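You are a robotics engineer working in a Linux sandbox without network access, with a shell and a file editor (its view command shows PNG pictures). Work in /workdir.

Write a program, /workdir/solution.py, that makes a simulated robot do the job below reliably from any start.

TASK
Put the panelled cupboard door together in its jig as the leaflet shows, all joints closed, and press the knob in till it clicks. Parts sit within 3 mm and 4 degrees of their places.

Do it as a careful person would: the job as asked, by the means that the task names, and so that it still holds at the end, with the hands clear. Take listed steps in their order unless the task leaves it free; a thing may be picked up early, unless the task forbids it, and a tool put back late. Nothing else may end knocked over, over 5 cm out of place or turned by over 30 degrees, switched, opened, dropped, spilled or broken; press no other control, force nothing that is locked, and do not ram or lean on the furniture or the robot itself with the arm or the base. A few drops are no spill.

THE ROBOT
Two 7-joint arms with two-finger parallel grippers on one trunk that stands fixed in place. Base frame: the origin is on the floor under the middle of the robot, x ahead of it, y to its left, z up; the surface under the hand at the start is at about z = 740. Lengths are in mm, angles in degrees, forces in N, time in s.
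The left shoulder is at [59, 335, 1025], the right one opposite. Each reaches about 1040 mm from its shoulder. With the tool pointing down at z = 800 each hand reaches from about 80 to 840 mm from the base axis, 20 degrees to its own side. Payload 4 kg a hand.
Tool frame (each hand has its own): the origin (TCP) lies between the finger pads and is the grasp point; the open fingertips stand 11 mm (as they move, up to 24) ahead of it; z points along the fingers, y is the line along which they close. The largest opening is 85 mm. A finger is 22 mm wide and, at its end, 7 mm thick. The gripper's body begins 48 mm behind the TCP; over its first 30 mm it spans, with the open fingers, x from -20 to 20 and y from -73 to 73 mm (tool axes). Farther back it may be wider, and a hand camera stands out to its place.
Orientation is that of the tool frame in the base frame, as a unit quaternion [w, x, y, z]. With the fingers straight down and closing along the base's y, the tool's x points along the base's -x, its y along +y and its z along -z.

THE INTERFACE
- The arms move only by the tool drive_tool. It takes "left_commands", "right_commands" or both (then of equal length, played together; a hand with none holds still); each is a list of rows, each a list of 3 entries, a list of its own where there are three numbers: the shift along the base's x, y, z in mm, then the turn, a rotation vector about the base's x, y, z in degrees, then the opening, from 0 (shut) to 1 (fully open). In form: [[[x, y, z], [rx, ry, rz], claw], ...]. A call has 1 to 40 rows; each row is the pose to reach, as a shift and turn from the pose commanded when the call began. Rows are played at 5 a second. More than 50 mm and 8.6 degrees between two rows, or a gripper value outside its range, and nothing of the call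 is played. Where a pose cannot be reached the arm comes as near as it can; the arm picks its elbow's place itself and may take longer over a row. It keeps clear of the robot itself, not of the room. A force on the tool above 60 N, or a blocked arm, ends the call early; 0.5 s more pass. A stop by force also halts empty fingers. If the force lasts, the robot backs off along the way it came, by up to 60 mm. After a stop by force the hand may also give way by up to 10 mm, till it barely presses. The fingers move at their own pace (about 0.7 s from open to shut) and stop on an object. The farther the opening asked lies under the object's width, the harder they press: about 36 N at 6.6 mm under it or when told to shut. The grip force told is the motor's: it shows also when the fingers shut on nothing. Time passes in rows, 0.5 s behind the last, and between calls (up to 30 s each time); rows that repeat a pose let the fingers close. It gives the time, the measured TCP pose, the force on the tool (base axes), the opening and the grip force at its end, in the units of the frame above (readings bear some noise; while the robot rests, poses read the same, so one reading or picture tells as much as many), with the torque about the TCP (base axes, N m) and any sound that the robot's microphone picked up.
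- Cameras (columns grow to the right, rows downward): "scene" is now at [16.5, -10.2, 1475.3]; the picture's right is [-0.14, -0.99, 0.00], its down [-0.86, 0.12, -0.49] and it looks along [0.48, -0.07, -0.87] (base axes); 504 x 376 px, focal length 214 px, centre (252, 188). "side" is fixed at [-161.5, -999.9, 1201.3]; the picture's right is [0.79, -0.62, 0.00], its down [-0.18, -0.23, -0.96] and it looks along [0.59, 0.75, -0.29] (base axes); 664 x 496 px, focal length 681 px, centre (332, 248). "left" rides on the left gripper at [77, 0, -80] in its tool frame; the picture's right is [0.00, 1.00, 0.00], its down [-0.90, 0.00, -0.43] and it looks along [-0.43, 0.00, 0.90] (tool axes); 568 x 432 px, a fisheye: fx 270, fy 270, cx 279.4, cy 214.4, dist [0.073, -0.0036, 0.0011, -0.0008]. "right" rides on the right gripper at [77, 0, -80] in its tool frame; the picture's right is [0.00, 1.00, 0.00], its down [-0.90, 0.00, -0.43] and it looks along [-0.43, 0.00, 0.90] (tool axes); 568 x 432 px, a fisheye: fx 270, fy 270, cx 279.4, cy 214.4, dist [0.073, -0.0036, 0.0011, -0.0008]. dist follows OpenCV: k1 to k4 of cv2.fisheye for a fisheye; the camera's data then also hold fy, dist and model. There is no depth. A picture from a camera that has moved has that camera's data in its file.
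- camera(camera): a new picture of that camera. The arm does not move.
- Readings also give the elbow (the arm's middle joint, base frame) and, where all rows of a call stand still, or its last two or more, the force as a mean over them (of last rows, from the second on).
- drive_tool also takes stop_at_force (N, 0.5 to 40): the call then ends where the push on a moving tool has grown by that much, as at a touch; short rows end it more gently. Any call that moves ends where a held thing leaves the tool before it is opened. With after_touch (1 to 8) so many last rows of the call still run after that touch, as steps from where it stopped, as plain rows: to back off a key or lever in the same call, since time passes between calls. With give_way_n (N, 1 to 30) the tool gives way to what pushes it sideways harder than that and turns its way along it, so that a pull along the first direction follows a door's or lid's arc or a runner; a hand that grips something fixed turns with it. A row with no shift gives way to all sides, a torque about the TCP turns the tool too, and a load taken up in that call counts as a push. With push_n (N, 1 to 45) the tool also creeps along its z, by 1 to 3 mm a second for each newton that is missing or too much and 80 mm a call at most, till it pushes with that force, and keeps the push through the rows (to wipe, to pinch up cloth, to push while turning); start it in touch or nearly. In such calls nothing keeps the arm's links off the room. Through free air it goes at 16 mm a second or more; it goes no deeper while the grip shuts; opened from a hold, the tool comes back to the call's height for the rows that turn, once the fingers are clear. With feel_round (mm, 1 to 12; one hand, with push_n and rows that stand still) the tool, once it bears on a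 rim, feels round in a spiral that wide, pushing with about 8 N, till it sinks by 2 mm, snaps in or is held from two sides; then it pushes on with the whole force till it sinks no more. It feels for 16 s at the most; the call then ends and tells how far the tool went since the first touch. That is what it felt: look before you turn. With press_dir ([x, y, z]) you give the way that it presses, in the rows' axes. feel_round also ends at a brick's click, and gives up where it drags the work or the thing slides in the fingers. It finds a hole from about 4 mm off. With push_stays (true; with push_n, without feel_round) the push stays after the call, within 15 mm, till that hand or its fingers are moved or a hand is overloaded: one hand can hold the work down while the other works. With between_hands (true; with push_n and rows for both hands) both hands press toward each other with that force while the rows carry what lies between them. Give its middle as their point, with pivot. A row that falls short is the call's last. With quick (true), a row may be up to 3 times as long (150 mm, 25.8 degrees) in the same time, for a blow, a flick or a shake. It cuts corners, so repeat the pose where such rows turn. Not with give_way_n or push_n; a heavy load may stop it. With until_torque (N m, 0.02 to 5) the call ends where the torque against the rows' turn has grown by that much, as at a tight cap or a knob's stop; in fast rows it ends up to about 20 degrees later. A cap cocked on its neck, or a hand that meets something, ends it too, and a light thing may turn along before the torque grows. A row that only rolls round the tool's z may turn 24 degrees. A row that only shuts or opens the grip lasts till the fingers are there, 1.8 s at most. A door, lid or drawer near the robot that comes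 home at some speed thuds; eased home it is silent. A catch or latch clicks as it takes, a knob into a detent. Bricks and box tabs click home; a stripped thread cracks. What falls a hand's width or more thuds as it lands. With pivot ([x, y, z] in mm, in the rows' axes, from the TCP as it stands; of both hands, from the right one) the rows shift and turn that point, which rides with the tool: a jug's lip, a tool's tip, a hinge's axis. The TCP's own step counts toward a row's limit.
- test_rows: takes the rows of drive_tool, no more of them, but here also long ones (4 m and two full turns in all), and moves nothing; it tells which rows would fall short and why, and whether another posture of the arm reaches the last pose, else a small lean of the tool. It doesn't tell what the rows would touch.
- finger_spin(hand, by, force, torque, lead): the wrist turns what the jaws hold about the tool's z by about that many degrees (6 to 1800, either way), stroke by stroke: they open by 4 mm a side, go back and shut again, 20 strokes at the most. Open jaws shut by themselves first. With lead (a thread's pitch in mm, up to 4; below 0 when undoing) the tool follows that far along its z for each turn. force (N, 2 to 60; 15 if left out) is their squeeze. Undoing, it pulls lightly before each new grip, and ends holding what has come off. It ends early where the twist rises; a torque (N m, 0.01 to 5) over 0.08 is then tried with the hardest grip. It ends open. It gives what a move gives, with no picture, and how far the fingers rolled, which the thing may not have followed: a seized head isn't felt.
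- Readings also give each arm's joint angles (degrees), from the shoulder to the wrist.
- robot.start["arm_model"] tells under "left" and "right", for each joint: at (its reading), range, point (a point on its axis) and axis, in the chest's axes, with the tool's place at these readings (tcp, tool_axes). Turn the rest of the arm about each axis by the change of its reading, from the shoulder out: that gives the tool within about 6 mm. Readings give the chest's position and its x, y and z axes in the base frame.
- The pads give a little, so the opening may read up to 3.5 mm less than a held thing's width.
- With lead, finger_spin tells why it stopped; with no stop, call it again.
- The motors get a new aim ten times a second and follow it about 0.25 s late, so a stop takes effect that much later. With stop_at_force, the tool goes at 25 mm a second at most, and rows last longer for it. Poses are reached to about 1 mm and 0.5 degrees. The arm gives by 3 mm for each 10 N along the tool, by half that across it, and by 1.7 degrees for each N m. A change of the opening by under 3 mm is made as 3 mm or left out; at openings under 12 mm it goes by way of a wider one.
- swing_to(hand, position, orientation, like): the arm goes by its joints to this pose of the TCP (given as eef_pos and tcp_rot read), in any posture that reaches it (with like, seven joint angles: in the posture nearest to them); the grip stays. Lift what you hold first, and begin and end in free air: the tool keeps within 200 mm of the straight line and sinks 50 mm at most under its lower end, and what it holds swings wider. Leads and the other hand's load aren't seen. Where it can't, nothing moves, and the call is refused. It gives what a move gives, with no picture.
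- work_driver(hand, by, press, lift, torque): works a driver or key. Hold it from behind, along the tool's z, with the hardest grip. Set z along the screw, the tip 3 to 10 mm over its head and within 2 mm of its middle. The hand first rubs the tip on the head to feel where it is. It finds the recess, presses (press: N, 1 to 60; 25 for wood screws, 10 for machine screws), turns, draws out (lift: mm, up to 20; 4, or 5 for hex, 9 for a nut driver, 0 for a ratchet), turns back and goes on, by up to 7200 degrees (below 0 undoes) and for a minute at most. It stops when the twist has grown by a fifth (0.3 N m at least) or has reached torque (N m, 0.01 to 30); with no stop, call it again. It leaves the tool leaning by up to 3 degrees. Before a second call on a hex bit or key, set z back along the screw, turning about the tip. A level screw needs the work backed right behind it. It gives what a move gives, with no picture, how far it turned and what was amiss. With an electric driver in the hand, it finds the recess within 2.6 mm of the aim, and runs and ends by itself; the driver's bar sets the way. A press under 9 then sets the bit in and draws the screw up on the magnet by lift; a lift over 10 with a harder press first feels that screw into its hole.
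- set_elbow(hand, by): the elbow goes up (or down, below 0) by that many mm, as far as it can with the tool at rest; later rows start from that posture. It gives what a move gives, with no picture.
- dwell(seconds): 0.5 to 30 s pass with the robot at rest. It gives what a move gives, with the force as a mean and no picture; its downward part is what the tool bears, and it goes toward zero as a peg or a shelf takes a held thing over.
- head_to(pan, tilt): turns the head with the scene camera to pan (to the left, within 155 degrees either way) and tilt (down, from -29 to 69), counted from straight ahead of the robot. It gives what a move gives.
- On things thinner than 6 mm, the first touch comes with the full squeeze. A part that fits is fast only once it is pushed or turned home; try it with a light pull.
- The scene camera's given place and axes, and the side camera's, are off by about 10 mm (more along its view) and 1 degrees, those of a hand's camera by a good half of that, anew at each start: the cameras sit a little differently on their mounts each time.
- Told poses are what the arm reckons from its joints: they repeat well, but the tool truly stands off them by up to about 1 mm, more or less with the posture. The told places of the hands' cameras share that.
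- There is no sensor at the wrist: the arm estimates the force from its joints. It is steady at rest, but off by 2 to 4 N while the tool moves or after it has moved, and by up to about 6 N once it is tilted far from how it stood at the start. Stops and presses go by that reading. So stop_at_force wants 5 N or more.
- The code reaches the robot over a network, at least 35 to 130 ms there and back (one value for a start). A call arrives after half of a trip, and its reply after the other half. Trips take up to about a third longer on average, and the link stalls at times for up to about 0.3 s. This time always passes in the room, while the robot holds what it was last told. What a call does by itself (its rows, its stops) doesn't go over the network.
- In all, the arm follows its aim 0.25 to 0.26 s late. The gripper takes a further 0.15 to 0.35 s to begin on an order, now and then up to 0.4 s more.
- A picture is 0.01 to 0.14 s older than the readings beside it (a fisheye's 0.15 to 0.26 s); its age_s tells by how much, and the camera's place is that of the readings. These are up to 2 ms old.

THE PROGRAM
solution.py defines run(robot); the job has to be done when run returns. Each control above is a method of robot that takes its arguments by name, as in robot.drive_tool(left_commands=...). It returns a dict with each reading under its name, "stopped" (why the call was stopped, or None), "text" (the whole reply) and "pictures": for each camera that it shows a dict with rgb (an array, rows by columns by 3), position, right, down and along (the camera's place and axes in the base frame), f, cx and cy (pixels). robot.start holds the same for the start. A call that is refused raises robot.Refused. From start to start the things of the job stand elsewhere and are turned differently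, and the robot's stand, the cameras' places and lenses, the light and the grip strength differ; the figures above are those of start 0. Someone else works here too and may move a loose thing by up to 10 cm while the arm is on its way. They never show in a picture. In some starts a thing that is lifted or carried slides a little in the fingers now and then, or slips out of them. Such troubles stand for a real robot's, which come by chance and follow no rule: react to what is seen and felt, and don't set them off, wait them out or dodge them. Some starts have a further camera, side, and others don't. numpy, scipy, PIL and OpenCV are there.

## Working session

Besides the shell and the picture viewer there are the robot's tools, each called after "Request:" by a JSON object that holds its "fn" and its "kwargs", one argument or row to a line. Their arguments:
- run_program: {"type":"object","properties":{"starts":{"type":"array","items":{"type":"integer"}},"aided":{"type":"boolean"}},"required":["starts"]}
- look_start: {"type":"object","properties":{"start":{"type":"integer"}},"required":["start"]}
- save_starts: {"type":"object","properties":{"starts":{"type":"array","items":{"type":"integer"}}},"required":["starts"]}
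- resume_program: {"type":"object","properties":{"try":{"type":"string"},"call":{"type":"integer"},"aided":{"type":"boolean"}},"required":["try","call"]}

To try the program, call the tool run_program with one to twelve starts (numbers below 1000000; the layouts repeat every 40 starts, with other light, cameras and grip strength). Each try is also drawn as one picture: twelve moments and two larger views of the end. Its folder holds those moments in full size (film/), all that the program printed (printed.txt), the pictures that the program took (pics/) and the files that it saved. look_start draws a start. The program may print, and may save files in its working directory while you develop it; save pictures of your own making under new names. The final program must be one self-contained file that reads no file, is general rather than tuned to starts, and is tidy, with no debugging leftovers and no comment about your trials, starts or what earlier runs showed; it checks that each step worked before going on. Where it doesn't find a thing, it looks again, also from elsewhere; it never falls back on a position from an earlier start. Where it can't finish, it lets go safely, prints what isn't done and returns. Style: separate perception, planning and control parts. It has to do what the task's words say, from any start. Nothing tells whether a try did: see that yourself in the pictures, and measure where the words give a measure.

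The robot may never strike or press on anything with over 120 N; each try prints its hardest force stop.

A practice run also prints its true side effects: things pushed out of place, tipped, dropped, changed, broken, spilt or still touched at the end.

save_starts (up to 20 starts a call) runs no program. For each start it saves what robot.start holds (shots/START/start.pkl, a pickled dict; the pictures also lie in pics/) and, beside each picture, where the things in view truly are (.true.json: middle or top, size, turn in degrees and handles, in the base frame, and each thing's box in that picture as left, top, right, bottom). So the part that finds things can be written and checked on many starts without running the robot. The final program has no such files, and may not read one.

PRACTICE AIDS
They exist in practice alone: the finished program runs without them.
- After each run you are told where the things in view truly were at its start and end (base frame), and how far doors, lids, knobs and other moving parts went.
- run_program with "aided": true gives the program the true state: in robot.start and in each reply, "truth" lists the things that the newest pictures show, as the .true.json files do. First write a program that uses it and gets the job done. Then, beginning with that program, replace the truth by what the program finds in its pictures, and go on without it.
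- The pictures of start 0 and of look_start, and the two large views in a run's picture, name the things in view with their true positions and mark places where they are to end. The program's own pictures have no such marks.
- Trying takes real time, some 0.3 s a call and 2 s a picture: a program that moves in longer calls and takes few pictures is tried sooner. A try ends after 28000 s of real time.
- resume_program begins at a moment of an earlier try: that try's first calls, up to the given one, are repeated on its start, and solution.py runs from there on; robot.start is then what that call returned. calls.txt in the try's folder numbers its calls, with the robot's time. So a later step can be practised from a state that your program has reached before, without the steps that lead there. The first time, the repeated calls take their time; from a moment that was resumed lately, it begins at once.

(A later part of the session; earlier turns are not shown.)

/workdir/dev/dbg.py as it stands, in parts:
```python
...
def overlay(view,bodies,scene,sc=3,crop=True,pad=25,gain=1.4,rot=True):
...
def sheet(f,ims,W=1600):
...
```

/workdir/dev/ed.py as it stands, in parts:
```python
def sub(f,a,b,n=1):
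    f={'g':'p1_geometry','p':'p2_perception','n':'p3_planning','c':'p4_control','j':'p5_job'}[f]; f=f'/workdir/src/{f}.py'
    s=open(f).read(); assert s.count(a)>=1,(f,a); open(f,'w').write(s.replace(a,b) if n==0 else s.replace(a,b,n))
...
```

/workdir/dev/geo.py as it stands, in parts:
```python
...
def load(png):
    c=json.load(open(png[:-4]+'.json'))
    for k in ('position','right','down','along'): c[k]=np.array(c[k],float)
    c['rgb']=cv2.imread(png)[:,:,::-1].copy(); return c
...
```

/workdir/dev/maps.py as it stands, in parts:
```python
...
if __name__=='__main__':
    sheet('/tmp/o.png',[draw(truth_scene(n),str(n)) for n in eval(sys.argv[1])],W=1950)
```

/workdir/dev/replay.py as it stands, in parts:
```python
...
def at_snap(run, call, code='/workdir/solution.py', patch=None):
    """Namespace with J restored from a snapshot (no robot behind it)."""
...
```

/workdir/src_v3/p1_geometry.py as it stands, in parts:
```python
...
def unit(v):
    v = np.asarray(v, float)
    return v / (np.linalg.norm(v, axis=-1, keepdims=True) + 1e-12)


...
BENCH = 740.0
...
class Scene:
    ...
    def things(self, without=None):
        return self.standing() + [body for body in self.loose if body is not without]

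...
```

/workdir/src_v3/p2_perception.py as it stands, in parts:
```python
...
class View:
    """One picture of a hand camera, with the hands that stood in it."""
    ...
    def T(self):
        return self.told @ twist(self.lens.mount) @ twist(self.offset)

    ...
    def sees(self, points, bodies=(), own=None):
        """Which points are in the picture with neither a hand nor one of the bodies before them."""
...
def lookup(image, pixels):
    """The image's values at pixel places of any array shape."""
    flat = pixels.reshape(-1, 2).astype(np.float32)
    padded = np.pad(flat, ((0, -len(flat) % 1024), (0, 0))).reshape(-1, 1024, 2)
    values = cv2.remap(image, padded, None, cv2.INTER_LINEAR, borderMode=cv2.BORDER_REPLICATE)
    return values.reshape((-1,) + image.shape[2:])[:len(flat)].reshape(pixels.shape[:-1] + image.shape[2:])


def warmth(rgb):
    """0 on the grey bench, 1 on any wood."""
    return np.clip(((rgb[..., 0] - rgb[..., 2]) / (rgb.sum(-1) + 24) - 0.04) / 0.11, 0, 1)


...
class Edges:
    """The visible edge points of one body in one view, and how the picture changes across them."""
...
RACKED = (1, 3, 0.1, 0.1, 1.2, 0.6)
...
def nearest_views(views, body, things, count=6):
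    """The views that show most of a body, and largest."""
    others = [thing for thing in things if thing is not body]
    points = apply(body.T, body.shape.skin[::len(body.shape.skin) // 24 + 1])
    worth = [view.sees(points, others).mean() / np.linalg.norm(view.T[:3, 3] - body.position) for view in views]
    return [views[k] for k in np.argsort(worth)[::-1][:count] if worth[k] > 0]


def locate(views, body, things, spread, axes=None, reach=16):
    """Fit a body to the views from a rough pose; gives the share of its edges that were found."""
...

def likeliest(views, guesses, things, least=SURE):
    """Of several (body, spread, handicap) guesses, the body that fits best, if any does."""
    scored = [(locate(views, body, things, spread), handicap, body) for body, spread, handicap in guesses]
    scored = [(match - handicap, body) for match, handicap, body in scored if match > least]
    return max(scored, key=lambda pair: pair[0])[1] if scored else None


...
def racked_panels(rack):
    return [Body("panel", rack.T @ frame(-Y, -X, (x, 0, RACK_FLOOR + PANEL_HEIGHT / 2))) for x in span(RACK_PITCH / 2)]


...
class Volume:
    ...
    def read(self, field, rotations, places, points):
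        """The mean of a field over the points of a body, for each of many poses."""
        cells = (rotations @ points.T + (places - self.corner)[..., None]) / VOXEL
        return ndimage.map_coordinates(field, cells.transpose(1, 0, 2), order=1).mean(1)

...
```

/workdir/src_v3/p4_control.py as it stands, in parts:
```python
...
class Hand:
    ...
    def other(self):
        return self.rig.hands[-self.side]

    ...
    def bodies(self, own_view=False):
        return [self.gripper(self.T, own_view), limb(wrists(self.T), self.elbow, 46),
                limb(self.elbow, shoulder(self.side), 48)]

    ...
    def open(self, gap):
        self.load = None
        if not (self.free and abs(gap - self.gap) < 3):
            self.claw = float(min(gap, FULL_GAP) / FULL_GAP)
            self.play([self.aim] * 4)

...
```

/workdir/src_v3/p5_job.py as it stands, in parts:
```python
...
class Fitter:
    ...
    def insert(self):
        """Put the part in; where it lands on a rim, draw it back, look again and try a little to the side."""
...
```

```bash
cd /workdir; sed -n 300,600p src/p5_job.py
```

```text
    NUDGES = ((0, 0), (0, 0), (1, 0), (-1, 0), (0, 1), (0, -1), (0, 0))

    def __init__(self, hand, plan, scene, pilot, scout):
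        self.hand, self.helper, self.slot, self.plan = hand, hand.other, plan.slot, plan
        self.scene, self.pilot, self.scout = scene, pilot, scout

    def aim(self, short, nudge=(0, 0)):
        """The tool pose that holds the part so far short of its seat, and a little to one side."""
        goal = seat(self.slot, self.scene.jig, self.scene.door) @ self.plan.symmetry
        aside = np.insert(np.array(nudge, float), np.abs(self.slot.way).argmax(), 0)
        return self.hand.tool_for(shift(aside - self.slot.way * short) @ goal)

    def short_of_seat(self):
        return (self.aim(0)[:3, 3] - self.hand.T[:3, 3]) @ self.slot.way

    def joint(self):
        """Points about the place where the part enters its joint; of a stile, about the end nearer the other hand."""
        slot = self.slot
        points = apply(shift(-slot.way * slot.travel) @ self.scene.jig.T @ slot.T, SHAPES[slot.kind].skin)
        front = points[points @ slot.way > (points @ slot.way).max() - 1]
        if slot.kind.endswith("stile"):
            front = front[self.helper.side * (front[:, 1] - self.scene.jig.position[1]) > 60] + 14 * Z
        return front[::len(front) // 12 + 1] - 2 * slot.way - 11 * X * (slot.kind != "knob")

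    def watch(self):
        """A view of the joint from the side, by the other hand."""
        family = self.slot.kind.split()[-1]
        azimuth, elevation = {"knob": (75, 12), "stile": (28, 28)}.get(family, (55, 28))
        ahead = [self.hand.gripper(T) for T in (self.aim(0), self.aim(0) @ shift(-Z * RETREAT))]
        return self.pilot.view_of(self.joint(), bearing(azimuth * self.helper.side, elevation),
                                  185 if family == "stile" else 165, [self.helper], 35, ahead)

    def bring(self):
        """Hold the part just before its joint."""
        hand, travel = self.hand, self.slot.travel
        further = [self.aim(travel), self.aim(0)]
        if not self.pilot.reach(hand, within_reach(hand.side, self.aim(travel + 24)), further):
            self.pilot.travel(hand, self.aim(travel + HOVER + 6), further)
        self.scout.measure_load(hand, [hand.look()] + self.watch())
        self.line_up()

    def line_up(self, roughly=False):
        """Correct the part's place before its joint by what both cameras show."""
        for _ in range(3):
            self.hand.go(self.aim(self.slot.travel + HOVER))
            self.scout.measure_load(self.hand, [self.hand.look(), self.helper.look()], roughly)
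            length, angle = distance(self.hand.aim, self.aim(self.slot.travel + HOVER))
            if length < 1.5 and angle < 0.7:
                return
            roughly = False

    def slide_in(self, nudge):
        """Lower the part by feel; tells whether it has gone home."""
        self.hand.feel(self.aim(-6, nudge), 8)
        if self.short_of_seat() < self.slot.travel - 8:
            self.hand.feel(self.aim(-9, nudge), 18)
        return self.short_of_seat() < 2.0

    def set_in(self, nudge):
        """Put the knob's pin into its hole as far as the catch; tells whether it is seen to be in."""
        self.hand.feel(self.aim(1.5, nudge), 7)
        self.scout.measure_load(self.hand, [self.hand.look(), self.helper.look()])
        return self.short_of_seat() < 5.0

    def insert(self):
        """Put the part in; where it lands on a rim, draw it back, look again and try a little to the side."""
        hand, travel = self.hand, self.slot.travel
        for nudge in self.NUDGES:
            hand.go(self.aim(travel + 3, nudge))
            if self.set_in(nudge) if self.slot.kind == "knob" else self.slide_in(nudge):
                return
            hand.go(shift(self.slot.way * (self.short_of_seat() - travel - HOVER)) @ hand.aim)
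            self.line_up(roughly=True)
        raise Trouble(f"the {self.slot.name} does not go in")

    def press_in(self):
        """Press the knob home, with the other hand holding its stile; failing that, only firmly to the catch."""
        helper, stile, gap = self.helper, self.scene.door["top stile"], THICKNESS + 16
        ways = braces(stile, helper.side, self.hand.T, Boxes(self.scene.obstacles(stile)))
        for _ in range(3):
            try:
                _, tool = self.pilot.approach(ways, gap, lambda T: T @ shift(-Z * RETREAT))
            except Trouble:
                break
            braced = helper.ease_to(tool) and helper.shut(THICKNESS)
            if braced:
                self.hand.press_till_click(self.slot.way)
            helper.open(gap)
            helper.go(tool @ shift(-Z * RETREAT))
            if braced:
                return
            ways = [way for way in ways if distance(way[2], tool)[0] > 25]
        self.hand.feel(self.aim(-4), 6)

    def fit_part(self):
        """Bring the part, put it in and let go; one that slips over its slot may well have dropped in."""
        try:
            self.bring()
            self.insert()
            if self.slot.kind == "knob":
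                self.press_in()
        except Slip:
            if distance(self.hand.T, self.aim(self.short_of_seat()))[0] > 6 or self.short_of_seat() > self.slot.travel + HOVER + 3:
                raise
        self.hand.let_go()


class Closer:
    """Closes the joints: sees that a part is home in its slot, and presses it there where it is not."""

    def __init__(self, rig, scene, pilot, scout):
        self.rig, self.scene, self.pilot, self.scout = rig, scene, pilot, scout

    def close(self, part, slot, views):
        """Count the part to the door once it is home."""
        if slot.kind == "knob":
            part.T = seat(slot, self.scene.jig, self.scene.door)
            if not self.rig.clicks or not (views and self.scout.looks_home(views, part, slot)):
                self.clamp()
        elif not (views and self.scout.looks_home(views, part, slot)):
            self.push(part, slot)
        self.scene.loose.remove(part)
        self.scene.door[slot.name] = part

    def push(self, part, slot):
        """Press on the part with the fingertips, which also feel how high it stands."""
        scene, rise = self.scene, (slot.travel + 12) * Z
        part.T = scene.jig.T @ slot.T
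        fixed, heights = Boxes(scene.obstacles(part)), []
        for point in press_points(slot, scene.jig):
            hand, tool = self.pilot.approach(pokes(point, scene.jig, rise[2], fixed), 1.0, lambda T: shift(rise) @ T)
            for force in (10, 20):
                hand.feel(shift(-9 * Z) @ tool, force)
            heights.append(hand.T[2, 3] - tool[2, 3])
            hand.go(shift(rise) @ tool)
        if not -4 < min(heights[-2:]) <= max(heights[-2:]) < 2.5:
            raise Trouble(f"the {slot.name} does not sit in its place")

    def clamp(self):
        """Squeeze the knob home against the back of its stile, so that the door bears no load."""
        ways, gap = clamps(self.scene.door["top stile"], Boxes(self.scene.obstacles())), CLAMP_WIDTH + 18
        hand, tool = self.pilot.approach(ways, gap, lambda T: T @ shift(-Z * RETREAT))
        home = False
        if hand.ease_to(tool):
            for _ in range(3):
                clicks = self.rig.clicks
                spanned = hand.shut(CLAMP_WIDTH)
                home = spanned and (self.rig.clicks > clicks or hand.gap < CLAMP_WIDTH + 0.7)
                hand.open(gap)
                if home or not spanned:
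                    break
        hand.go(tool @ shift(-Z * RETREAT))
        if not home:
            raise Trouble("the knob has not clicked home")


class Joiner:
    """Puts the door together, stage by stage."""

    ATTEMPTS = 6
    EASY, HARD = 5.0, 12.0

    def __init__(self, robot):
        self.rig, self.scene = Rig(robot), Scene()
        self.pilot = Pilot(self.rig, self.scene)
        self.scout = Scout(self.rig, self.scene, self.pilot)
        self.porter = Porter(self.rig, self.scene, self.pilot, self.scout)
        self.closer = Closer(self.rig, self.scene, self.pilot, self.scout)
        self.shifted, self.shoved = [], []

    def work(self):
        self.scout.get_bearings()
        for stage in STAGES:
            failures = 0
            while self.open_slots(stage):
                try:
                    self.advance(stage)
                except Trouble as trouble:
                    failures += 0.5 if isinstance(trouble, Slip) else 1
                    if failures >= self.ATTEMPTS:
                        raise
                    print(f"Looking again, since {trouble}.")
                    self.porter.free_hands()
                    self.scout.take_stock()

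    def open_slots(self, names=tuple(SLOTS)):
        return [SLOTS[name] for name in names if name not in self.scene.door]

    def built_before(self, slot):
        """The parts, not yet there, that will stand in the jig when this slot's turn comes."""
        earlier = itertools.takewhile(lambda stage: slot.name not in stage, STAGES)
        return [Body(s.kind, self.scene.jig.T @ s.T) for stage in earlier for s in self.open_slots(stage)]

    def plans(self, part, slot, T=None, passing=False):
        """Plans for a part and a slot; with T, as they would be if the part lay there."""
        fixed = Boxes(self.scene.obstacles(part) + self.built_before(slot))
        return plans_for(part if T is None else part.at(T), slot, self.scene.jig.T @ slot.T, fixed, passing)

    def advance(self, stage):
        """Do the next thing that this stage needs: seat a part, or first lay one somewhere handier."""
        scene, slots = self.scene, self.open_slots(stage)
        pairs = [(part, slot) for slot in slots for part in scene.loose if part.kind == slot.kind]
        for part, slot in pairs:
            if engaged(part, slot, scene.jig):
                return self.closer.close(part, slot, [])
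        if stage is STAGES[1] and self.fetch_from_behind():
            return
        plans = {pair: self.plans(*pair) for pair in pairs}
        costs = {pair: min([plan.cost for plan in plans[pair]] + [self.HARD]) for pair in pairs}
        chosen = best_pairs(costs)
        for part, slot in chosen:
            if costs[part, slot] < self.EASY + 2 * self.shifted.count(part):
                return self.install(plans[part, slot])
            if part.kind != "panel" and self.lay_elsewhere(part, [slot], costs[part, slot] - 1.5):
                return
        for part, slot in chosen:
            options = self.plans(part, slot, passing=True)
            if options:
                return self.install(options)
        needed = [part for part in scene.loose if slots[0].kind.endswith(part.kind.split()[-1])]
        neighbours = [other for other in scene.loose for part in needed
                      if other not in needed and clearance(part.T, part_boxes(part), Boxes([other]))[0] < 22]
        if not (any(self.lay_elsewhere(part, []) for part in needed + neighbours) or any(map(self.shove, needed))):
            raise Trouble(f"no {slots[0].kind} can be {'taken' if needed else 'found'}")

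    def fetch_from_behind(self):
        """Move a part that the growing door would shut in; tells whether one was moved."""
        for part in self.scene.loose:
            slots = [slot for slot in self.open_slots() if slot.kind.endswith(part.kind)]
            if part.kind != "panel" and part not in self.shifted and slots:
                door = self.built_before(SLOTS["right panel"] if part.kind.endswith("rail") else slots[0])
                options = picks(part, Boxes(self.scene.obstacles(part) + door))
                behind = part.kind == "knob" and part.position[0] > self.scene.jig.position[0] - 90
                if (behind or not options or options[0].cost > 3) and self.lay_elsewhere(part, slots):
                    return True
                if (behind or not options) and self.shove(part):
                    return True
        return False

    def shove(self, part):
        """Push a part aside, unless that has been tried often enough; tells whether it was pushed."""
        family = part.kind.split()[-1]
        if self.shoved.count(family) >= 5:
            return False
        self.shoved.append(family)
        return self.porter.shove(part)

    def lay_elsewhere(self, part, slots, bound=np.inf):
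        """Lay a part where one of the slots costs less than the bound; tells whether a way was found."""
        def onward(T):
            fitting = [slot for slot in slots if slot.kind == part.kind]
            return min([plan.cost for slot in fitting for plan in self.plans(part, slot, T)[:1]] + [self.HARD])

        options = picks(part, Boxes(self.scene.obstacles(part))) if self.shifted.count(part) < 3 else []
        ways = shifts_for(part, options, self.scene, onward, bound) if options else []
        if not ways:
            return False
        self.shifted.append(part)
        pick = self.porter.take(part, [(pick, goal @ pick.grip.T) for _, pick, goal in ways])
        self.porter.lay_down(self.rig.hands[pick.side], next(goal for _, p, goal in ways if p is pick))
        self.scout.identify([])
        return True

    def install(self, plans):
        pick = self.porter.take(plans[0].part, [(plan.pick, plan.delivery(self.scene.jig)) for plan in plans])
        plan = next(plan for plan in plans if plan.pick is pick)
        hand = self.rig.hands[pick.side]
        if plan.meeting is not None:
            hand = self.porter.hand_over(hand, plan)
        Fitter(hand, plan, self.scene, self.pilot, self.scout).fit_part()
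        self.closer.close(plan.part, plan.slot, [hand.look(), hand.other.look()])

    def leave(self):
        try:
            self.porter.free_hands()
        finally:
            for hand in self.rig.hands.values():
                self.pilot.park(hand)


def run(robot):
    joiner = Joiner(robot)
    try:
        joiner.work()
    except Trouble as trouble:
        print(f"Giving up, since {trouble}.")
    try:
        joiner.leave()
    except Trouble as trouble:
        print(f"The hands could not be cleared, since {trouble}.")
    undone = [slot.name for slot in joiner.open_slots()]
    print("Not done: " + ", ".join(undone) + "." if undone else "The door is together and its knob is in.")
```

```bash
cd /workdir; cat dev/hooks.py; cat dev/build.py; cat dev/replay.py; cat /tmp/t2.py; cat dev/dbg.py | head -80
```

```text
_FR=[None]
_wrap(_G,'fit',before=lambda v,f,*a,**k: _FR.__setitem__(0,f))
_wrap(_G,'calibrate',lambda r,s,v,j,l: dlog('calibrate %.2f'%r,len(v),j.position,_rv(j.T),[x.mount for x in l]))
_wrap(Scout,'take_stock',lambda r,s,me,*a: [dlog('  stock',b.kind,b.position,b.T[:3,0],b.T[:3,1]) for b in me.scene.loose]+[dlog('  clutter',[(b.position[:2].round().tolist(),b.shape.boxes[0,1].round().tolist()) for b in me.scene.clutter])])
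_wrap(_G,'groove_depth',lambda r,s,*a: dlog('  groove %.2f'%r))
_wrap(_G,'likeliest',lambda r,s,v,g,t,*a: g[0][0].kind=='knob' and dlog('  likeliest',g[0][0].kind,r.position if r else None))
_wrap(Joiner,'install',before=lambda me,pl: dlog('INSTALL',pl[0].slot.name,'%.1f'%pl[0].cost))
_wrap(Porter,'lay_down',before=lambda me,h,g: dlog('LAY',h.load.kind,g[:3,3],g[:3,0]))
_wrap(Porter,'hand_over',before=lambda me,h,p: dlog('HANDOVER',p.meeting[:3,3],p.meeting[:3,0],p.pick.grip.T[:3,3],p.grip.T[:3,3]))
_wrap(Scout,'measure_load',before=lambda me,h,*a,**k: h.held.copy(),after=lambda r,s,me,h,v,*a,**k: dlog('  load',len(v),'moved(tool)',(h.held@inv(s))[:3,3],_rv(h.held@inv(s)),'match %.2f %.2f'%(_FR[0][0].match,_FR[0][0].proof),_FR[0][0].count,'err',_FR[0][0].error[:3],'cam',[np.abs(x.offset[:3]).max().round(1).item() for x in v],'rest',[round(f.match,2) for f in _FR[0][1:]]))
_wrap(Scout,'check_place',before=lambda me,p,v: p.T.copy(),after=lambda r,s,me,p,v: dlog('  place',*step_between(s,p.T),'match %.2f'%_FR[0][0].match,_FR[0][0].count))
_wrap(Hand,'feel',before=lambda h,*a: h.T.copy(),after=lambda r,s,h,g,*a: dlog('  feel',h.name,a,r,'went',h.T[:3,3]-s[:3,3],'left',g[:3,3]-h.T[:3,3],'F',h.force))
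_wrap(Fitter,'short_of_seat',after=lambda r,*a: dlog('  short %.2f'%r))
_wrap(Trouble,'__init__',before=lambda me,*a: dlog('TROUBLE',*a,'(last fit %.2f %d)'%(_FR[0][0].match,_FR[0][0].count) if _FR[0] else ''))
_wrap(Pilot,'try_travel',after=lambda r,s,me,h,g,*a,**k: r or dlog('  no way',h.name,h.T[:3,3].round(),g[:3,3].round(),g[:3,2]))
_wrap(Pilot,'view_of',after=lambda r,s,me,p,t,*a,**k: dlog('  post',r and unit(r[0].T[:3,3]-np.atleast_2d(p).mean(0)),unit(t)))
def _sw(r,s,h,g,q):
    e=np.abs(h.joints-q).max()
    if e>15: dlog('  swing off',h.name,q.round(),h.joints.round())
_wrap(Hand,'swing',after=_sw)
_wrap(Porter,'take',before=lambda me,p,o: dlog('TAKE',p.kind,p.position,o[0][0].side,'cost %.1f'%o[0][0].cost,'toolz',o[0][0].tool(p)[:3,2],'w %.0f'%o[0][0].grip.width,'open %.0f'%o[0][0].opening,'rough'*o[0][0].grip.rough),after=lambda r,s,me,p,o: dlog('  taken option',[x[0] for x in o].index(r),'gap',me.rig.hands[r.side].gap,me.rig.hands[r.side].joints.round()))
_wrap(Scout,'looks_home',after=lambda r,s,me,v,p,sl: dlog('  looks_home',r,_FR[0][0].value,'%.2f'%_FR[0][0].match,_FR[0][0].count))
_wrap(Closer,'close',after=lambda r,s,me,p,sl,v: dlog('CLOSED',sl.name))
_wrap(Closer,'push',before=lambda me,p,sl: dlog('PUSH',sl.name))
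_wrap(Hand,'shut',after=lambda r,s,h,w: dlog('  shut',h.name,'%.1f'%w,h.gap,h.force))
_wrap(Hand,'with_other',after=lambda r,s,h,*a: dlog('  press',h.T[:3,3],h.force,h.other.T[:3,3],h.other.force))

_wrap(Porter,'shove',before=lambda me,p: dlog('SHOVE',p.kind,p.position))
_wrap(Pilot,'approach',after=lambda r,s,*a: dlog('  approach',r[0].name,r[1][:3,3],r[1][:3,2],r[1][:3,1],*r[2:]))
_wrap(_G,'find_stray',after=lambda r,s,v,k,p,*a: dlog('STRAY',k,p[:2],r and (r.position,r.T[2,:3])))
"""build.py [final] [extra.py ...] [resume=RUN:CALL]"""
import glob,sys,pickle
src=''.join(open(f).read() for f in sorted(glob.glob('/workdir/src/p[1-5]*.py')))
if 'final' not in sys.argv:
    extra=''.join(open(a).read() for a in sys.argv[1:] if a.endswith('.py'))
    snap=None
    for a in sys.argv[1:]:
        if a.startswith('resume='):
            run,call=a[7:].split(':'); start,snaps=pickle.load(open(f'/workdir/runs/{run}/snaps.pkl','rb')); snap=(start,snaps[int(call)],int(call))
    src+='\n_SNAP = %r\n_HOOKS = %r\n'%(snap,open('/workdir/dev/snap.py').read()+open('/workdir/dev/hooks.py').read()+extra)+open('/workdir/dev/tail.py').read()
open('/workdir/solution.py','w').write(src)
compile(src,'solution.py','exec'); print(len(src.split('\n')),'lines')
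"""replay(run_dir, upto) -> namespace, joiner : replays a tape through the run's own solution.py"""
import pickle, os, sys
class Stop(BaseException): pass
class Player:
    class Refused(Exception): pass
    def __init__(s, start, tape, upto): s.start, s.tape, s.upto, s.n = start, tape, upto, 0
    def __getattr__(s, name):
        def f(**kw):
            if s.n >= s.upto or s.n >= len(s.tape): raise Stop()
            nm, k, rep = s.tape[s.n]; s.n += 1
            if nm != name: raise RuntimeError(f'tape diverged at {s.n}: {nm} vs {name}')
            if isinstance(rep, tuple): raise s.Refused(rep[1])
            return rep
        return f
def replay(run, upto=10**9, code=None, patch=None):
    os.environ['REPLAY'] = '1'
    G = {'__name__': 'sol'}
    exec(compile(open(code or f'/workdir/runs/{run}/solution.py').read(), 'sol', 'exec'), G)
    for line in open('/workdir/dev/dbg.py').read().split('\n')[:0]: pass
    exec('\n'.join(l for l in open('/workdir/dev/dbg.py').read().split('\n') if not l.startswith('for _f in')), G)
    if patch: exec(patch, G)
    start, tape = pickle.load(open(f'/workdir/runs/{run}/tape.pkl', 'rb'))
    rec = G['_Rec'](Player(start, tape, upto)); J = G['Joiner'](rec)
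    G['J'] = J; G['TAPE'] = tape
    try: J.work()
    except Stop: pass
    except G['Trouble'] as e: print('trouble', e)
    return G
def at_snap(run, call, code='/workdir/solution.py', patch=None):
    """Namespace with J restored from a snapshot (no robot behind it)."""
    os.environ['REPLAY'] = '1'
    G = {'__name__': 'sol'}
    exec(compile(open(code).read(), 'sol', 'exec'), G)
    exec('\n'.join(l for l in open('/workdir/dev/dbg.py').read().split('\n') if not l.startswith('for _f in')), G)
    if patch: exec(patch, G)
    start, tape = pickle.load(open(f'/workdir/runs/{run}/tape.pkl', 'rb')); st, snaps = pickle.load(open(f'/workdir/runs/{run}/snaps.pkl', 'rb'))
    real = [i for i, t in enumerate(tape) if not isinstance(t[2], tuple)]
    J = G['Joiner'](Player(st, tape, 0)); G['_restore'](J.rig, J.scene, snaps[call]); k = real[call-1]
    J.rig.read(next(t[2] for t in tape[k::-1] if isinstance(t[2], dict) and 'left_eef_pos' in t[2]))
    G['J'], G['TAPE'], G['K'] = J, tape, k+1
    return G
import pickle,sys,numpy as np
np.set_printoptions(precision=1,suppress=True,linewidth=200)
run=sys.argv[1]; start,tape=pickle.load(open(f'/workdir/runs/{run}/tape.pkl','rb'))
for n in eval(sys.argv[2]):
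    nm,k,r=tape[n-1]
    if isinstance(r,tuple): print(n,nm,r); continue
    h=[h for h in('left','right') if h+'_commands' in k or k.get('hand')==h or k.get('camera')==h]
    if not h: print(n,nm); continue
    h=h[0]
    if nm=='camera': print(n,nm,h); continue
    if nm=='test_rows': print(n,nm,r['text'][:100]); continue
    s=f"{np.array(k['position'])} like {np.array(k['like']).round()}" if nm=='swing_to' else f"{len(k[h+'_commands'])}x {np.array(k[h+'_commands'][-1][0])}" if nm=='drive_tool' else ''
    print(n,nm[:5],h[0],s,'->',np.array(r[h+'_eef_pos']),'q',np.array(r[h+'_joint angles']).round(),'F',np.array(r[h+'_contact_force']).round(),'gap',r[h+'_finger_gap'],(r.get('stopped') or '')[:60],r.get('heard') or '')
import pickle,time,glob,os
for _f in sorted(glob.glob('/workdir/src/p[1-4]*.py')): exec(open(_f).read())
np.set_printoptions(precision=2,suppress=True,linewidth=170)
def qpose(rep,h):
    q=rep[h+'_tcp_rot']; return pose(Rotation.from_quat([q[1],q[2],q[3],q[0]]).as_matrix(),rep[h+'_eef_pos'])
def mkview(pic,rep,h,lenses):
    hands=[Body('hand',qpose(rep,k),hand_shape(min(85,round(rep[k+'_finger_gap'])),k==h)) for k in ('left','right')]
    return View(pic,lenses[h],hands)
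def overlay(view,bodies,scene,sc=3,crop=True,pad=25,gain=1.4,rot=True):
    im=np.clip(view.raw*view.lens.gains*gain,0,255).astype(np.uint8)
    im=cv2.resize(im,None,fx=sc,fy=sc,interpolation=cv2.INTER_CUBIC); allp=[]
    for b in bodies:
        e=Edges(view,view.colours(),b,scene,3)
        if not len(e.points): continue
        pl,st=e.peaks(); m=np.abs(pl).min(1); allp.append(e.pixels)
        for p,mm in zip(e.pixels,m):
            cv2.circle(im,tuple(np.round(((p+0.5)*sc-0.5)*16).astype(int)),14,(0,255,0) if mm<0.9 else (255,0,255),-1,cv2.LINE_AA,4)
    if crop and allp:
        p=np.concatenate(allp); lo=np.maximum((p.min(0)-pad)*sc,0).astype(int); hi=((p.max(0)+pad)*sc).astype(int)
        im=im[lo[1]:hi[1],lo[0]:hi[0]]
    return im[::-1,::-1] if rot else im
def sheet(f,ims,W=1600):
    rows=[];cur=[]
    for i in ims:
        if i.ndim==2: i=np.repeat((np.clip(i,0,1)*255).astype(np.uint8)[...,None],3,2)
        i=np.clip(i,0,255).astype(np.uint8)[:,:W]
        if sum(c.shape[1]+2 for c in cur)+i.shape[1]>W and cur: rows.append(cur);cur=[]
        cur.append(i)
    rows.append(cur); out=[]
    for r in rows:
        h=max(i.shape[0] for i in r); a=np.concatenate([np.pad(i,((0,h+2-i.shape[0]),(0,2),(0,0))) for i in r],1); out.append(a)
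    w=max(a.shape[1] for a in out)
    cv2.imwrite(f,np.concatenate([np.pad(a,((0,0),(0,w-a.shape[1]),(0,0))) for a in out],0)[:,:,::-1])
def load_survey(s):
    start,out=pickle.load(open(f'/workdir/runs/008_start{s}/views.pkl','rb'))
    L={'left':Lens(),'right':Lens()}
    V=[(tag,h,mkview(pic,rep,h,L)) for tag,h,rep,pic,_ in out]
    return start,L,V
import json
def truth(s):
    T={}
    for f in glob.glob(f'/workdir/shots/{s}/pics/*.true.json'):
        for t in json.load(open(f))['things']: T[(t['name'],tuple(t['centre']))]=t
    return list(T.values())
def truth_scene(s):
    T=truth(s); sc=Scene()
    pan=sorted([t['centre'] for t in T if 'panel' in t['name']])
    jx=round((pan[0][0]-13)/50)*50+18
    if len(pan)==1 and False: pass
    jy=pan[0][1]+275
    sc.jig=Body('jig',shift((jx,jy,740))); sc.rack=Body('rack',shift((jx+30,jy-275,740)))
    sc.furniture=[Body('shelf',shift((jx+210.6,jy+30,740)))]
    sc.clutter=[Body('clutter',shift((jx-45,jy-457,740)),Shape([block(span(182),span(87),(0,24)),block(span(169),span(74),(0,48))],has_edges=False)),obstacle('clutter',shift((jx-170,jy+120,740)),span(22),span(22),(0,24))]
    for x in (-5,65): sc.loose.append(Body('panel',frame(-Y,-X,(jx+x,jy-275,808.5))))
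    for t in T:
        n=t['name']
        if 'stile' in n: sc.loose.append(Body('plain stile' if 'plain' in n else 'drilled stile',shift(t['centre'])@turn(Z,t['yaw'])))
        elif 'rail' in n: sc.loose.append(Body('middle rail' if 'double' in n else 'end rail',shift(t['centre'])@turn(Z,t['yaw']-90)))
        elif 'knob' in n:
            for dy in (30,60,0,90,-30,120,-60,150,-90,180,210,240):
                R=turn(Z,t['yaw']+dy)@turn(Y,90-t['tilt']); k=Body('knob',shift(t['centre'])@R@shift((-10.5,0,0)))
                P=apply(k.T,np.concatenate([x.vertices for x in k.shape.solids]))
                if not any(x.holds(apply(inv(b.T),P)).sum()>3 for b in [sc.jig]+sc.clutter+sc.loose for x in b.shape.solids): break
            sc.loose.append(k)
    return sc
def unpack(c):
    def B(b):
        if b[0] in SHAPES: return Body(b[0],b[1].copy())
        return Body(b[0],b[1].copy(),Shape([block(*zip(*x)) for x in b[2]],has_edges=False))
    V=[]
    for d in c['views']:
        v=View.__new__(View); v.lens=Lens(); v.lens.mount,v.lens.gains=d['mount'],d['gains']; v.offset=np.zeros(6); v.hands=[B(b) for b in d['hands']]
        v.raw,v.told,v.focal,v.centre,v.dist=d['raw'],d['told'],d['focal'],d['centre'],d['dist']; V.append(v)
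    part=B(c['part']); things=[B(b) for b in c['things']]; sc=Scene(); sc.jig=things[0]; sc.rack=things[1]; sc.furniture=[things[2]]
    sc.door=dict(zip(c['door'],things[3:])); sc.loose=things[3+len(c['door']):]+[part]
    return V,part,sc
```

```bash
cd /workdir; grep -H -i "slipped" runs/0{17,18,19,20,21}_*/printed.txt | cut -c1-140; ls runs/021_start51 | head -20
```

```text
runs/020_start42/printed.txt:Looking again, since the end rail slipped out of the left hand.
runs/020_start42/printed.txt:Looking again, since the drilled stile slipped out of the left hand.
runs/020_start42/printed.txt:Looking again, since the drilled stile slipped out of the left hand.
runs/020_start42/printed.txt:Looking again, since the knob slipped out of the right hand.
runs/020_start43/printed.txt:Looking again, since the panel slipped out of the right hand.
runs/020_start49/printed.txt:Looking again, since the panel slipped out of the right hand.
runs/021_start48/printed.txt:Looking again, since the panel slipped out of the right hand.
runs/021_start50/printed.txt:Looking again, since the panel slipped out of the right hand.
runs/021_start51/printed.txt:Looking again, since the plain stile slipped out of the left hand.
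runs/021_start51/printed.txt:Looking again, since the panel slipped out of the right hand.
runs/021_start59/printed.txt:Looking again, since the drilled stile slipped out of the left hand.
calls.txt
film
film.png
log.txt
pics
printed.txt
snaps.pkl
solution.py
tape.pkl
```

```bash
cd /workdir; cat dev/tail.py dev/snap.py; grep -n -A28 "INSTALL knob" runs/021_start54/log.txt | cut -c1-190 | tail -24; grep "press" runs/021_start54/log.txt | cut -c1-150
```

```text
# ---------------- dev only ----------------
import pickle as _pk, time as _time, traceback as _tb, os as _os, functools as _ft
np.set_printoptions(precision=2, suppress=True, linewidth=200)
_LOG = []
_N = [0]
_REC = []
_SNAPS = {}
def _ncalls(): return (_SNAP[2] if _SNAP else 0) + sum(not isinstance(t[2], tuple) for t in _REC[0].tape)
def dlog(*a):
    _LOG.append('[%3d] ' % _N[0] + ' '.join(str(x) for x in a))
    if _os.environ.get('ECHO'): print(_LOG[-1])
class _Rec:
    def __init__(s, robot):
        s._r = robot; s.first = robot.start; s.start = _SNAP[0] if _SNAP else robot.start; s.Refused = robot.Refused; s.tape = []; _REC[:] = [s]
    def __getattr__(s, name):
        def f(**kw):
            _N[0] += 1
            try: rep = getattr(s._r, name)(**kw)
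            except s.Refused as e:
                s.tape.append((name, kw, ('refused', str(e)))); dlog('REFUSED', name, e); raise
            s.tape.append((name, kw, rep))
            if rep.get('stopped') and 'as was asked' not in rep['stopped']: dlog('  STOPPED:', rep['stopped'][:200])
            if name == 'test_rows' and 'short' in rep['text']: dlog('  oracle:', rep['text'][:170])
            if rep.get('heard'): dlog('  SOUND', rep['heard'])
            return rep
        return f
def _rv(T): return Rotation.from_matrix(T[:3, :3]).as_rotvec(degrees=True)
def _wrap(owner, name, after=None, before=None):
    g = owner if isinstance(owner, dict) else None
    old = g[name] if g is not None else getattr(owner, name)
    @_ft.wraps(old)
    def new(*a, **k):
        st = before(*a, **k) if before else None
        r = old(*a, **k)
        if after: after(r, st, *a, **k)
        return r
    if g is not None: g[name] = new
    else: setattr(owner, name, new)
_G = globals()
exec(_HOOKS)
_JOINER = []
_wrap(Joiner, '__init__', after=lambda r, s, me, *a: _JOINER.append(me))
def _snap(*a, **k):
    if not any(h.load for h in _JOINER[-1].rig.hands.values()) and _ncalls() not in _SNAPS: _SNAPS[_ncalls()] = _snapshot(_JOINER[-1]); dlog('  snap', _ncalls())
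if not _os.environ.get('REPLAY'):
    _wrap(Joiner, 'advance', before=_snap); _wrap(Scout, 'take_stock', before=_snap)
if _SNAP:
    def _resume(me):
        me.rig.read(_REC[0].first); _restore(me.rig, me.scene, _SNAP[1])
        if '_after_resume' in _G: _after_resume(_JOINER[-1])
    Scout.get_bearings = _resume
def _plain(v):
    if isinstance(v, dict): return {k: _plain(x) for k, x in v.items() if k not in ('pictures', 'text')}
    if isinstance(v, (list, tuple)): return [_plain(x) for x in v]
    return v.tolist() if hasattr(v, 'tolist') else v
_run = run
def run(robot):
    rec = _Rec(robot); t0 = _time.process_time()
    try: _run(rec)
    except BaseException as e:
        if not isinstance(e, StopIteration): print(_tb.format_exc()[-1200:])
        dlog(_tb.format_exc())
        if _os.environ.get('ECHO'): raise
    finally:
        if not _os.environ.get('REPLAY'):
            dlog('cpu', round(_time.process_time() - t0), 'clock', [t[2]['clock'] for t in rec.tape if isinstance(t[2], dict) and 'clock' in t[2]][-1:], 'pics', sum(t[0] == 'camera' for t in rec.tape))
            open('log.txt', 'w').write('\n'.join(_LOG) + '\n')
            _pk.dump((rec.first, rec.tape), open('tape.pkl', 'wb')); _pk.dump((_plain(rec.start), _SNAPS), open('snaps.pkl', 'wb'))
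def _snapshot(J):
    sc = J.scene
    B = lambda b: b and (b.kind, b.T.tolist(), None if b.kind in SHAPES else b.shape.boxes.tolist())
    return dict(jig=B(sc.jig), rack=B(sc.rack), furniture=[B(b) for b in sc.furniture], clutter=[B(b) for b in sc.clutter],
                loose=[B(b) for b in sc.loose], door={n: B(b) for n, b in sc.door.items()},
                hands={s: (h.lens.mount.tolist(), h.lens.gains.tolist(), h.claw, h.aim.tolist()) for s, h in J.rig.hands.items()})
def _restore(rig, sc, S):
    B = lambda b: b and Body(b[0], np.array(b[1]), b[2] and Shape([block(*zip(*x)) for x in b[2]], has_edges=False))
    sc.jig, sc.rack = B(S['jig']), B(S['rack'])
    for k in ('furniture', 'clutter', 'loose'): setattr(sc, k, [B(b) for b in S[k]])
    sc.door = {n: B(b) for n, b in S['door'].items()}
    for s, (m, g, c, a) in S['hands'].items():
        h = rig.hands[s]; h.lens.mount, h.lens.gains, h.claw, h.aim = np.array(m), np.array(g, np.float32), c, np.array(a)
230-[606]   taken option 0 gap 28.5 [  14.   42.  -28.  117.  -81.  -34. -123.]
231-[606]   no way right [ 546. -119.  802.] [592.  73. 929.] [ 0.71  0.24 -0.66]
232-[620]   post [-0.2   0.93  0.32] [-0.25  0.94  0.21]
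233-[620]   load 2 moved(tool) [-0.18  0.15  1.17] [0.26 0.58 0.62] match 0.80 0.80 63 err [0.29 0.45 0.19] cam [0.5, 0.9] rest [0.91, 0.84, 0.86, 0.9, 0.97, 0.81, 0.49, 0.89]
234-[624]   load 2 moved(tool) [-0.11  0.11 -0.46] [-0.77 -0.11  0.03] match 0.80 0.81 66 err [0.31 0.4  0.2 ] cam [0.5, 0.8] rest [0.93, 0.85, 0.92, 0.91, 0.97, 0.28, 0.5, 0.9]
235-[628]   load 2 moved(tool) [ 0.05 -0.06 -0.04] [0.11 0.21 0.33] match 0.78 0.77 65 err [0.29 0.4  0.2 ] cam [0.5, 0.9] rest [0.93, 0.81, 0.84, 0.93, 0.98, 0.64, 0.44, 0.94]
236-[630]   feel right (7,) False went [14.1  0.2  0. ] left [-0.32 -0.18 -0.15] F [-3.7  2.5  0.2]
237-[633]   load 2 moved(tool) [-1.18  0.01  0.56] [0.38 1.6  0.44] match 0.63 0.62 51 err [0.53 0.47 0.27] cam [0.6, 1.0] rest [0.92, 0.86, 0.86, 0.95, 0.92, 0.43, 0.48, 0.94]
238-[633]   short 1.00
239-[642]   approach left [669.14 143.3  930.18] [-0.   -0.5  -0.87] [-1.  0.  0.]
240-[643]   feel left (10.0,) False went [  0.  -28.6 -48.2] left [0.24 0.7  0.38] F [-1.4  0.7  0.5]
241-[644]   shut left 20.0 20.1 [-1.8  0.5 -0.2]
242-[645]   press [626.3  72.9 929.7] [-3.7  2.4  0.8] [669.2 143.1 930.2] [-1.3  0.8 -0.1]
243-[646]   press [627.1  73.  929.7] [-6.   2.   1.5] [669.7 143.3 930.5] [1.5 0.2 0.1]
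244-[647]   press [627.4  73.2 929.6] [-6.9  1.6  1.7] [669.7 143.5 930.6] [ 2.1 -0.1  0.4]
245-[648]   press [628.1  73.2 929.9] [-8.6  0.8  2.2] [670.1 143.6 930.6] [3.4 0.5 1.5]
246-[649]   press [628.2  73.  929.8] [-10.6   0.7   2.4] [669.9 143.5 930.6] [5.6 1.7 0.4]
247-[650]   press [629.1  73.3 929.8] [-12.7  -0.6   2.6] [670.7 143.7 930.6] [7.3 0.9 0.6]
248-[651]   press [628.8  73.4 929.8] [-14.4  -2.    3.1] [670.3 143.8 930.6] [9.2 1.5 0.1]
249-[652]   press [629.5  73.9 928.9] [-16.4  -2.9   3.2] [670.2 143.9 930.6] [10.9  2.3  0.4]
250-[653]   SOUND snap
251-[653]   press [630.   73.5 929.1] [-17.8  -2.9   2.9] [669.7 144.2 930.6] [12.2  3.2  0.7]
252-[654]   press [628.9  73.3 929.9] [-4.8  0.6  1.3] [669.3 144.1 930.4] [ 2.4  0.9 -0.1]
253-[661]   looks_home True [ 0.28  0.81 -0.02  0.    0.07  0.05] 0.95 104
[645]   press [626.3  72.9 929.7] [-3.7  2.4  0.8] [669.2 143.1 930.2] [-1.3  0.8 -0.1]
[646]   press [627.1  73.  929.7] [-6.   2.   1.5] [669.7 143.3 930.5] [1.5 0.2 0.1]
[647]   press [627.4  73.2 929.6] [-6.9  1.6  1.7] [669.7 143.5 930.6] [ 2.1 -0.1  0.4]
[648]   press [628.1  73.2 929.9] [-8.6  0.8  2.2] [670.1 143.6 930.6] [3.4 0.5 1.5]
[649]   press [628.2  73.  929.8] [-10.6   0.7   2.4] [669.9 143.5 930.6] [5.6 1.7 0.4]
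[650]   press [629.1  73.3 929.8] [-12.7  -0.6   2.6] [670.7 143.7 930.6] [7.3 0.9 0.6]
[651]   press [628.8  73.4 929.8] [-14.4  -2.    3.1] [670.3 143.8 930.6] [9.2 1.5 0.1]
[652]   press [629.5  73.9 928.9] [-16.4  -2.9   3.2] [670.2 143.9 930.6] [10.9  2.3  0.4]
[653]   press [630.   73.5 929.1] [-17.8  -2.9   2.9] [669.7 144.2 930.6] [12.2  3.2  0.7]
[654]   press [628.9  73.3 929.9] [-4.8  0.6  1.3] [669.3 144.1 930.4] [ 2.4  0.9 -0.1]
```

```bash
cd /workdir; cat dev/ed.py; for r in 021_start41 021_start57 021_start50 020_start43 020_start49 021_start48 021_start51; do echo == $r; grep -E "snap|STRAY|TROUBLE|stock panel" runs/$r/log.txt | cut -c1-130 | awk '/TROUBLE|STRAY/{print; n=3; next} n>0{print; n--} ' | head -14; done
```

```text
def sub(f,a,b,n=1):
    f={'g':'p1_geometry','p':'p2_perception','n':'p3_planning','c':'p4_control','j':'p5_job'}[f]; f=f'/workdir/src/{f}.py'
    s=open(f).read(); assert s.count(a)>=1,(f,a); open(f,'w').write(s.replace(a,b) if n==0 else s.replace(a,b,n))
def cut(f,a,b,new):
    f={'g':'p1_geometry','p':'p2_perception','n':'p3_planning','c':'p4_control','j':'p5_job'}[f]; f=f'/workdir/src/{f}.py'
    s=open(f).read(); i=s.index(a); j=s.index(b,i) if b else len(s); open(f,'w').write(s[:i]+new+s[j:])
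== 021_start41
[ 88] TROUBLE the right hand did not get through (it fell short) (last fit 0.47 181)
[ 93] TROUBLE the right hand did not get through (stopped (right hand): the force on the tool passed its limit at 66 N (the readin
== 021_start57
[ 93] TROUBLE the right hand did not get through (it fell short) (last fit 0.46 179)
[100] TROUBLE the right hand did not get through (stopped (right hand): the force on the tool passed its limit at 60 N (the readin
== 021_start50
[305] TROUBLE the panel slipped out of the right hand (last fit 0.39 136)
[306]   snap 306
[370] STRAY panel [ 637.65 -348.76] None
[421]   stock panel [ 683.85 -364.08  808.51] [ 0.01 -1.    0.  ] [-0.03 -0.    1.  ]
[421]   snap 421
[432] TROUBLE the fingers met something at the panel (last fit 0.28 187)
[432]   snap 432
[494] STRAY panel [ 683.85 -364.08] None
[541]   stock panel [ 685.18 -363.81  808.51] [ 0. -1. -0.] [0.03 0.   1.  ]
[541]   snap 541
[551] TROUBLE the fingers met something at the panel (last fit 0.68 136)
[551]   snap 551
[613] STRAY panel [ 685.18 -363.81] None
[659]   stock panel [ 685.3  -363.73  808.5 ] [ 0. -1. -0.] [0.02 0.   1.  ]
== 020_start43
[259] TROUBLE the fingers did not shut on the end rail (last fit 1.00 132)
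[259]   snap 259
[295]   stock panel [ 563.29 -315.01  808.5 ] [-0. -1. -0.] [ 0. -0.  1.]
[295]   stock panel [ 632.97 -313.96  808.48] [-0. -1.  0.] [-0.  0.  1.]
[352] TROUBLE the panel slipped out of the right hand (last fit 0.40 144)
[353]   snap 353
[424]   stock panel [ 632.82 -314.42  808.5 ] [-0. -1.  0.] [-0.  0.  1.]
[424]   snap 424
[458] TROUBLE no panel can be found (last fit 0.60 160)
[532]   snap 532
[532] TROUBLE no panel can be found (last fit 0.29 810)
[598]   snap 598
[598] TROUBLE no panel can be found (last fit 0.29 795)
[667]   snap 667
== 020_start49
[299] TROUBLE the panel slipped out of the right hand (last fit 0.45 188)
[300]   snap 300
[332]   stock panel [ 683.42 -314.62  808.49] [-0. -1.  0.] [-0.  0.  1.]
[332]   stock panel [ 612.6  -316.92  808.49] [ 0.01 -1.    0.  ] [-0.03 -0.    1.  ]
[384] TROUBLE swing_to was refused: it found no way there; nothing moved (last fit 0.54 188)
[408]   snap 407
[460]   snap 459
[460] TROUBLE no knob can be taken (last fit 0.94 291)
[489]   snap 488
[489] TROUBLE no knob can be taken (last fit 0.82 284)
[514]   snap 513
[514] TROUBLE no knob can be taken (last fit 0.83 281)
[539]   snap 538
[539] TROUBLE no knob can be taken (last fit 0.84 283)
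== 021_start48
[175] TROUBLE the end rail is not where it should be (last fit 0.23 132)
[175]   snap 175
[206]   stock panel [ 732.85 -214.98  808.5 ] [-0. -1.  0.] [-0.  0.  1.]
[206]   stock panel [ 663.06 -215.1   808.5 ] [ 0. -1. -0.] [-0. -0.  1.]
[304] TROUBLE the left hand did not get through (stopped in row 1 (left hand): the held thing left the tool; the commanded pose is
[305] TROUBLE the end rail slipped out of the left hand (last fit 0.95 138)
[306]   snap 306
[364] STRAY panel [ 663.06 -215.1 ] (array([ 662.47, -214.47,  807.81]), array([ 0., -1., -0.]))
[370]   stock panel [ 732.85 -214.98  808.5 ] [-0. -1.  0.] [-0.  0.  1.]
[370]   stock panel [ 662.47 -214.47  807.81] [ 0. -1.  0.] [-0. -0. -1.]
[370]   snap 370
[387] TROUBLE the right hand did not get through (stopped in row 2 (right hand): the held thing left the tool; the commanded pose 
[389] TROUBLE the end rail slipped out of the right hand (last fit 1.00 142)
[390]   snap 390
== 021_start51
[109] TROUBLE the plain stile slipped out of the left hand (last fit 1.00 117)
[110]   snap 110
[145]   stock panel [ 563.25 -264.95  808.49] [ 0. -1.  0.] [-0.  0.  1.]
[145]   stock panel [ 632.9 -264.5  808.5] [-0. -1.  0.] [-0.  0.  1.]
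[318] TROUBLE the right hand did not get through (stopped (right hand): the held thing left the tool; the commanded pose is now th
[319] TROUBLE the end rail slipped out of the right hand (last fit 1.00 132)
[320]   snap 320
[348]   stock panel [ 563.25 -264.95  808.49] [ 0. -1.  0.] [-0.  0.  1.]
[348]   stock panel [ 632.9 -264.5  808.5] [-0. -1.  0.] [-0.  0.  1.]
[454] TROUBLE the left hand did not get through (stopped (right hand): the held thing left the tool; the commanded pose is now the
[455] TROUBLE the panel slipped out of the right hand (last fit 0.61 146)
[456]   snap 456
[486]   stock panel [ 633.09 -261.78  808.49] [-0. -1.  0.] [-0.  0.  1.]
[486]   snap 486
```

```bash
cd /workdir; cat >> dev/replay.py <<'EOF'
def views_between(G, a, b):
    """Views of the tape's entries a..b (log numbering), with J's lenses."""
    J, out = G['J'], []
    keep = {s: (h.load, h.held) for s, h in J.rig.hands.items()}
    for n, (nm, k, rep) in enumerate(G['TAPE'][:b], 1):
        if isinstance(rep, tuple): continue
        if 'left_eef_pos' in rep and n >= a - 3: J.rig.read(rep)
        if nm == 'camera' and n >= a:
            h = J.rig.hands[1 if k['camera'] == 'left' else -1]
            v = G['View'](rep['pictures'][k['camera']], h.lens, h.bodies(own_view=True) + h.other.bodies()); v.n = n; out.append(v)
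    return out
EOF
python - <<'EOF'
import sys; sys.path.insert(0,'dev')
from ed import *
sub('p','''def likeliest(''','''def stands_out(views, body, things):
    """The share of a body's outline, where bare bench lies behind it, at which the pictures pass from wood to bench."""
    found = []
    for view in nearest_views(views, body, things):
        colours, eye = view.colours(), view.T[:3, 3]
        edges = Edges(view, colours, body, things, 1)
        rays = edges.points + 2 * unit(edges.points - body.position) - eye
        behind = eye + rays * ((BENCH + 1 - eye[2]) / np.minimum(rays[:, 2:], -1))
        bare = edges.outline & view.sees(behind, things + [body]) & (np.linalg.norm(behind - edges.points, axis=1) < 250)
        inner, outer = (warmth(lookup(colours, edges.pixels + side * edges.normals)) if bare.any() else bare for side in (-2.5, 2.5))
        found += list((inner[bare] > 0.5) & (outer[bare] < 0.5))
    return sum(found) / (len(found) + 5)


def likeliest(''')
EOF
python dev/build.py >/dev/null
cat > /tmp/a.py <<'EOF'
import sys,pickle,glob,os; sys.path.insert(0,'/workdir/dev')
from replay import *
for run in sorted(os.path.basename(p) for p in glob.glob('/workdir/runs/02[01]_*')):
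    st,snaps=pickle.load(open(f'/workdir/runs/{run}/snaps.pkl','rb'))
    if not snaps: print(run,'no snaps'); continue
    k=min(snaps); G=at_snap(run,k); J=G['J']; sc=J.scene
    V=views_between(G,1,k)[:18]
    sc.loose=[b for b in sc.loose if b.kind!='panel']; out=[]
    for p in G['racked_panels'](sc.rack):
        m=G['locate'](V,p,sc.things(),G['RACKED']); s=G['stands_out'](V,p,sc.things()); sc.loose.append(p); out.append((round(m,2),round(s,2)))
    for p in sc.loose[-2:]: out.append(round(G['stands_out'](V,p,sc.things(p)),2))
    print(run,len(V),out,[round(G['stands_out'](V,p,sc.things(p)),2) for p in sc.loose[:-2]])
EOF
python /tmp/a.py
```

```text
020_start42 16 [(0.58, np.float64(0.08)), (0.68, np.float64(0.53)), np.float64(0.08), np.float64(0.53)] []
020_start43 15 [(0.66, np.float64(0.38)), (0.56, np.float64(0.54)), np.float64(0.38), np.float64(0.54)] []
020_start44 17 [(0.62, np.float64(0.25)), (0.72, np.float64(0.6)), np.float64(0.26), np.float64(0.6)] []
020_start46 17 [(0.56, np.float64(0.31)), (0.66, np.float64(0.64)), np.float64(0.36), np.float64(0.64)] []
020_start47 15 [(0.54, np.float64(0.12)), (0.67, np.float64(0.54)), np.float64(0.14), np.float64(0.54)] []
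020_start49 15 [(0.61, np.float64(0.12)), (0.68, np.float64(0.58)), np.float64(0.12), np.float64(0.58)] []
021_start41 15 [(0.49, np.float64(0.26)), (0.68, np.float64(0.54)), np.float64(0.33), np.float64(0.54)] []
021_start48 17 [(0.54, np.float64(0.38)), (0.72, np.float64(0.64)), np.float64(0.49), np.float64(0.64)] []
021_start50 16 [(0.58, np.float64(0.26)), (0.67, np.float64(0.5)), np.float64(0.3), np.float64(0.5)] []
021_start51 15 [(0.61, np.float64(0.32)), (0.58, np.float64(0.51)), np.float64(0.35), np.float64(0.51)] []
021_start54 17 [(0.47, np.float64(0.22)), (0.69, np.float64(0.58)), np.float64(0.27), np.float64(0.58)] []
021_start55 17 [(0.52, np.float64(0.23)), (0.65, np.float64(0.55)), np.float64(0.25), np.float64(0.55)] []
021_start56 17 [(0.57, np.float64(0.23)), (0.63, np.float64(0.68)), np.float64(0.26), np.float64(0.68)] []
021_start57 16 [(0.49, np.float64(0.27)), (0.63, np.float64(0.5)), np.float64(0.3), np.float64(0.5)] []
021_start58 15 [(0.6, np.float64(0.29)), (0.63, np.float64(0.47)), np.float64(0.31), np.float64(0.47)] []
021_start59 15 [(0.53, np.float64(0.3)), (0.64, np.float64(0.57)), np.float64(0.37), np.float64(0.57)] []
021_start60 15 [(0.56, np.float64(0.09)), (0.66, np.float64(0.55)), np.float64(0.11), np.float64(0.55)] []
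021_start61 17 [(0.5, np.float64(0.36)), (0.7, np.float64(0.64)), np.float64(0.44), np.float64(0.64)] []
```

```bash
cd /workdir; cat > /tmp/b.py <<'EOF'
import sys,pickle,glob,os; sys.path.insert(0,'/workdir/dev')
from replay import *
run=sys.argv[1]
st,snaps=pickle.load(open(f'/workdir/runs/{run}/snaps.pkl','rb'))
k=min(snaps); G=at_snap(run,k); globals().update(G)
sc=J.scene; V=views_between(G,1,k)[:18]
sc.loose=[b for b in sc.loose if b.kind!='panel']
P=racked_panels(sc.rack); sc.loose+=P
for p in P: locate(V,p,sc.things(),RACKED)
ims=[]
for v in nearest_views(V,P[0],sc.things())[:4]:
    ims.append(overlay(v,P,sc.things(),sc=2))
    w=View.__new__(View); w.__dict__=dict(v.__dict__); w.raw=np.repeat(warmth(v.colours())[...,None]*170,3,2).astype(np.uint8)
    ims.append(overlay(w,P,sc.things(),sc=2))
sheet('/tmp/o.png',ims,1400)
EOF
python /tmp/b.py 020_start42
```

```text
(no output)
```

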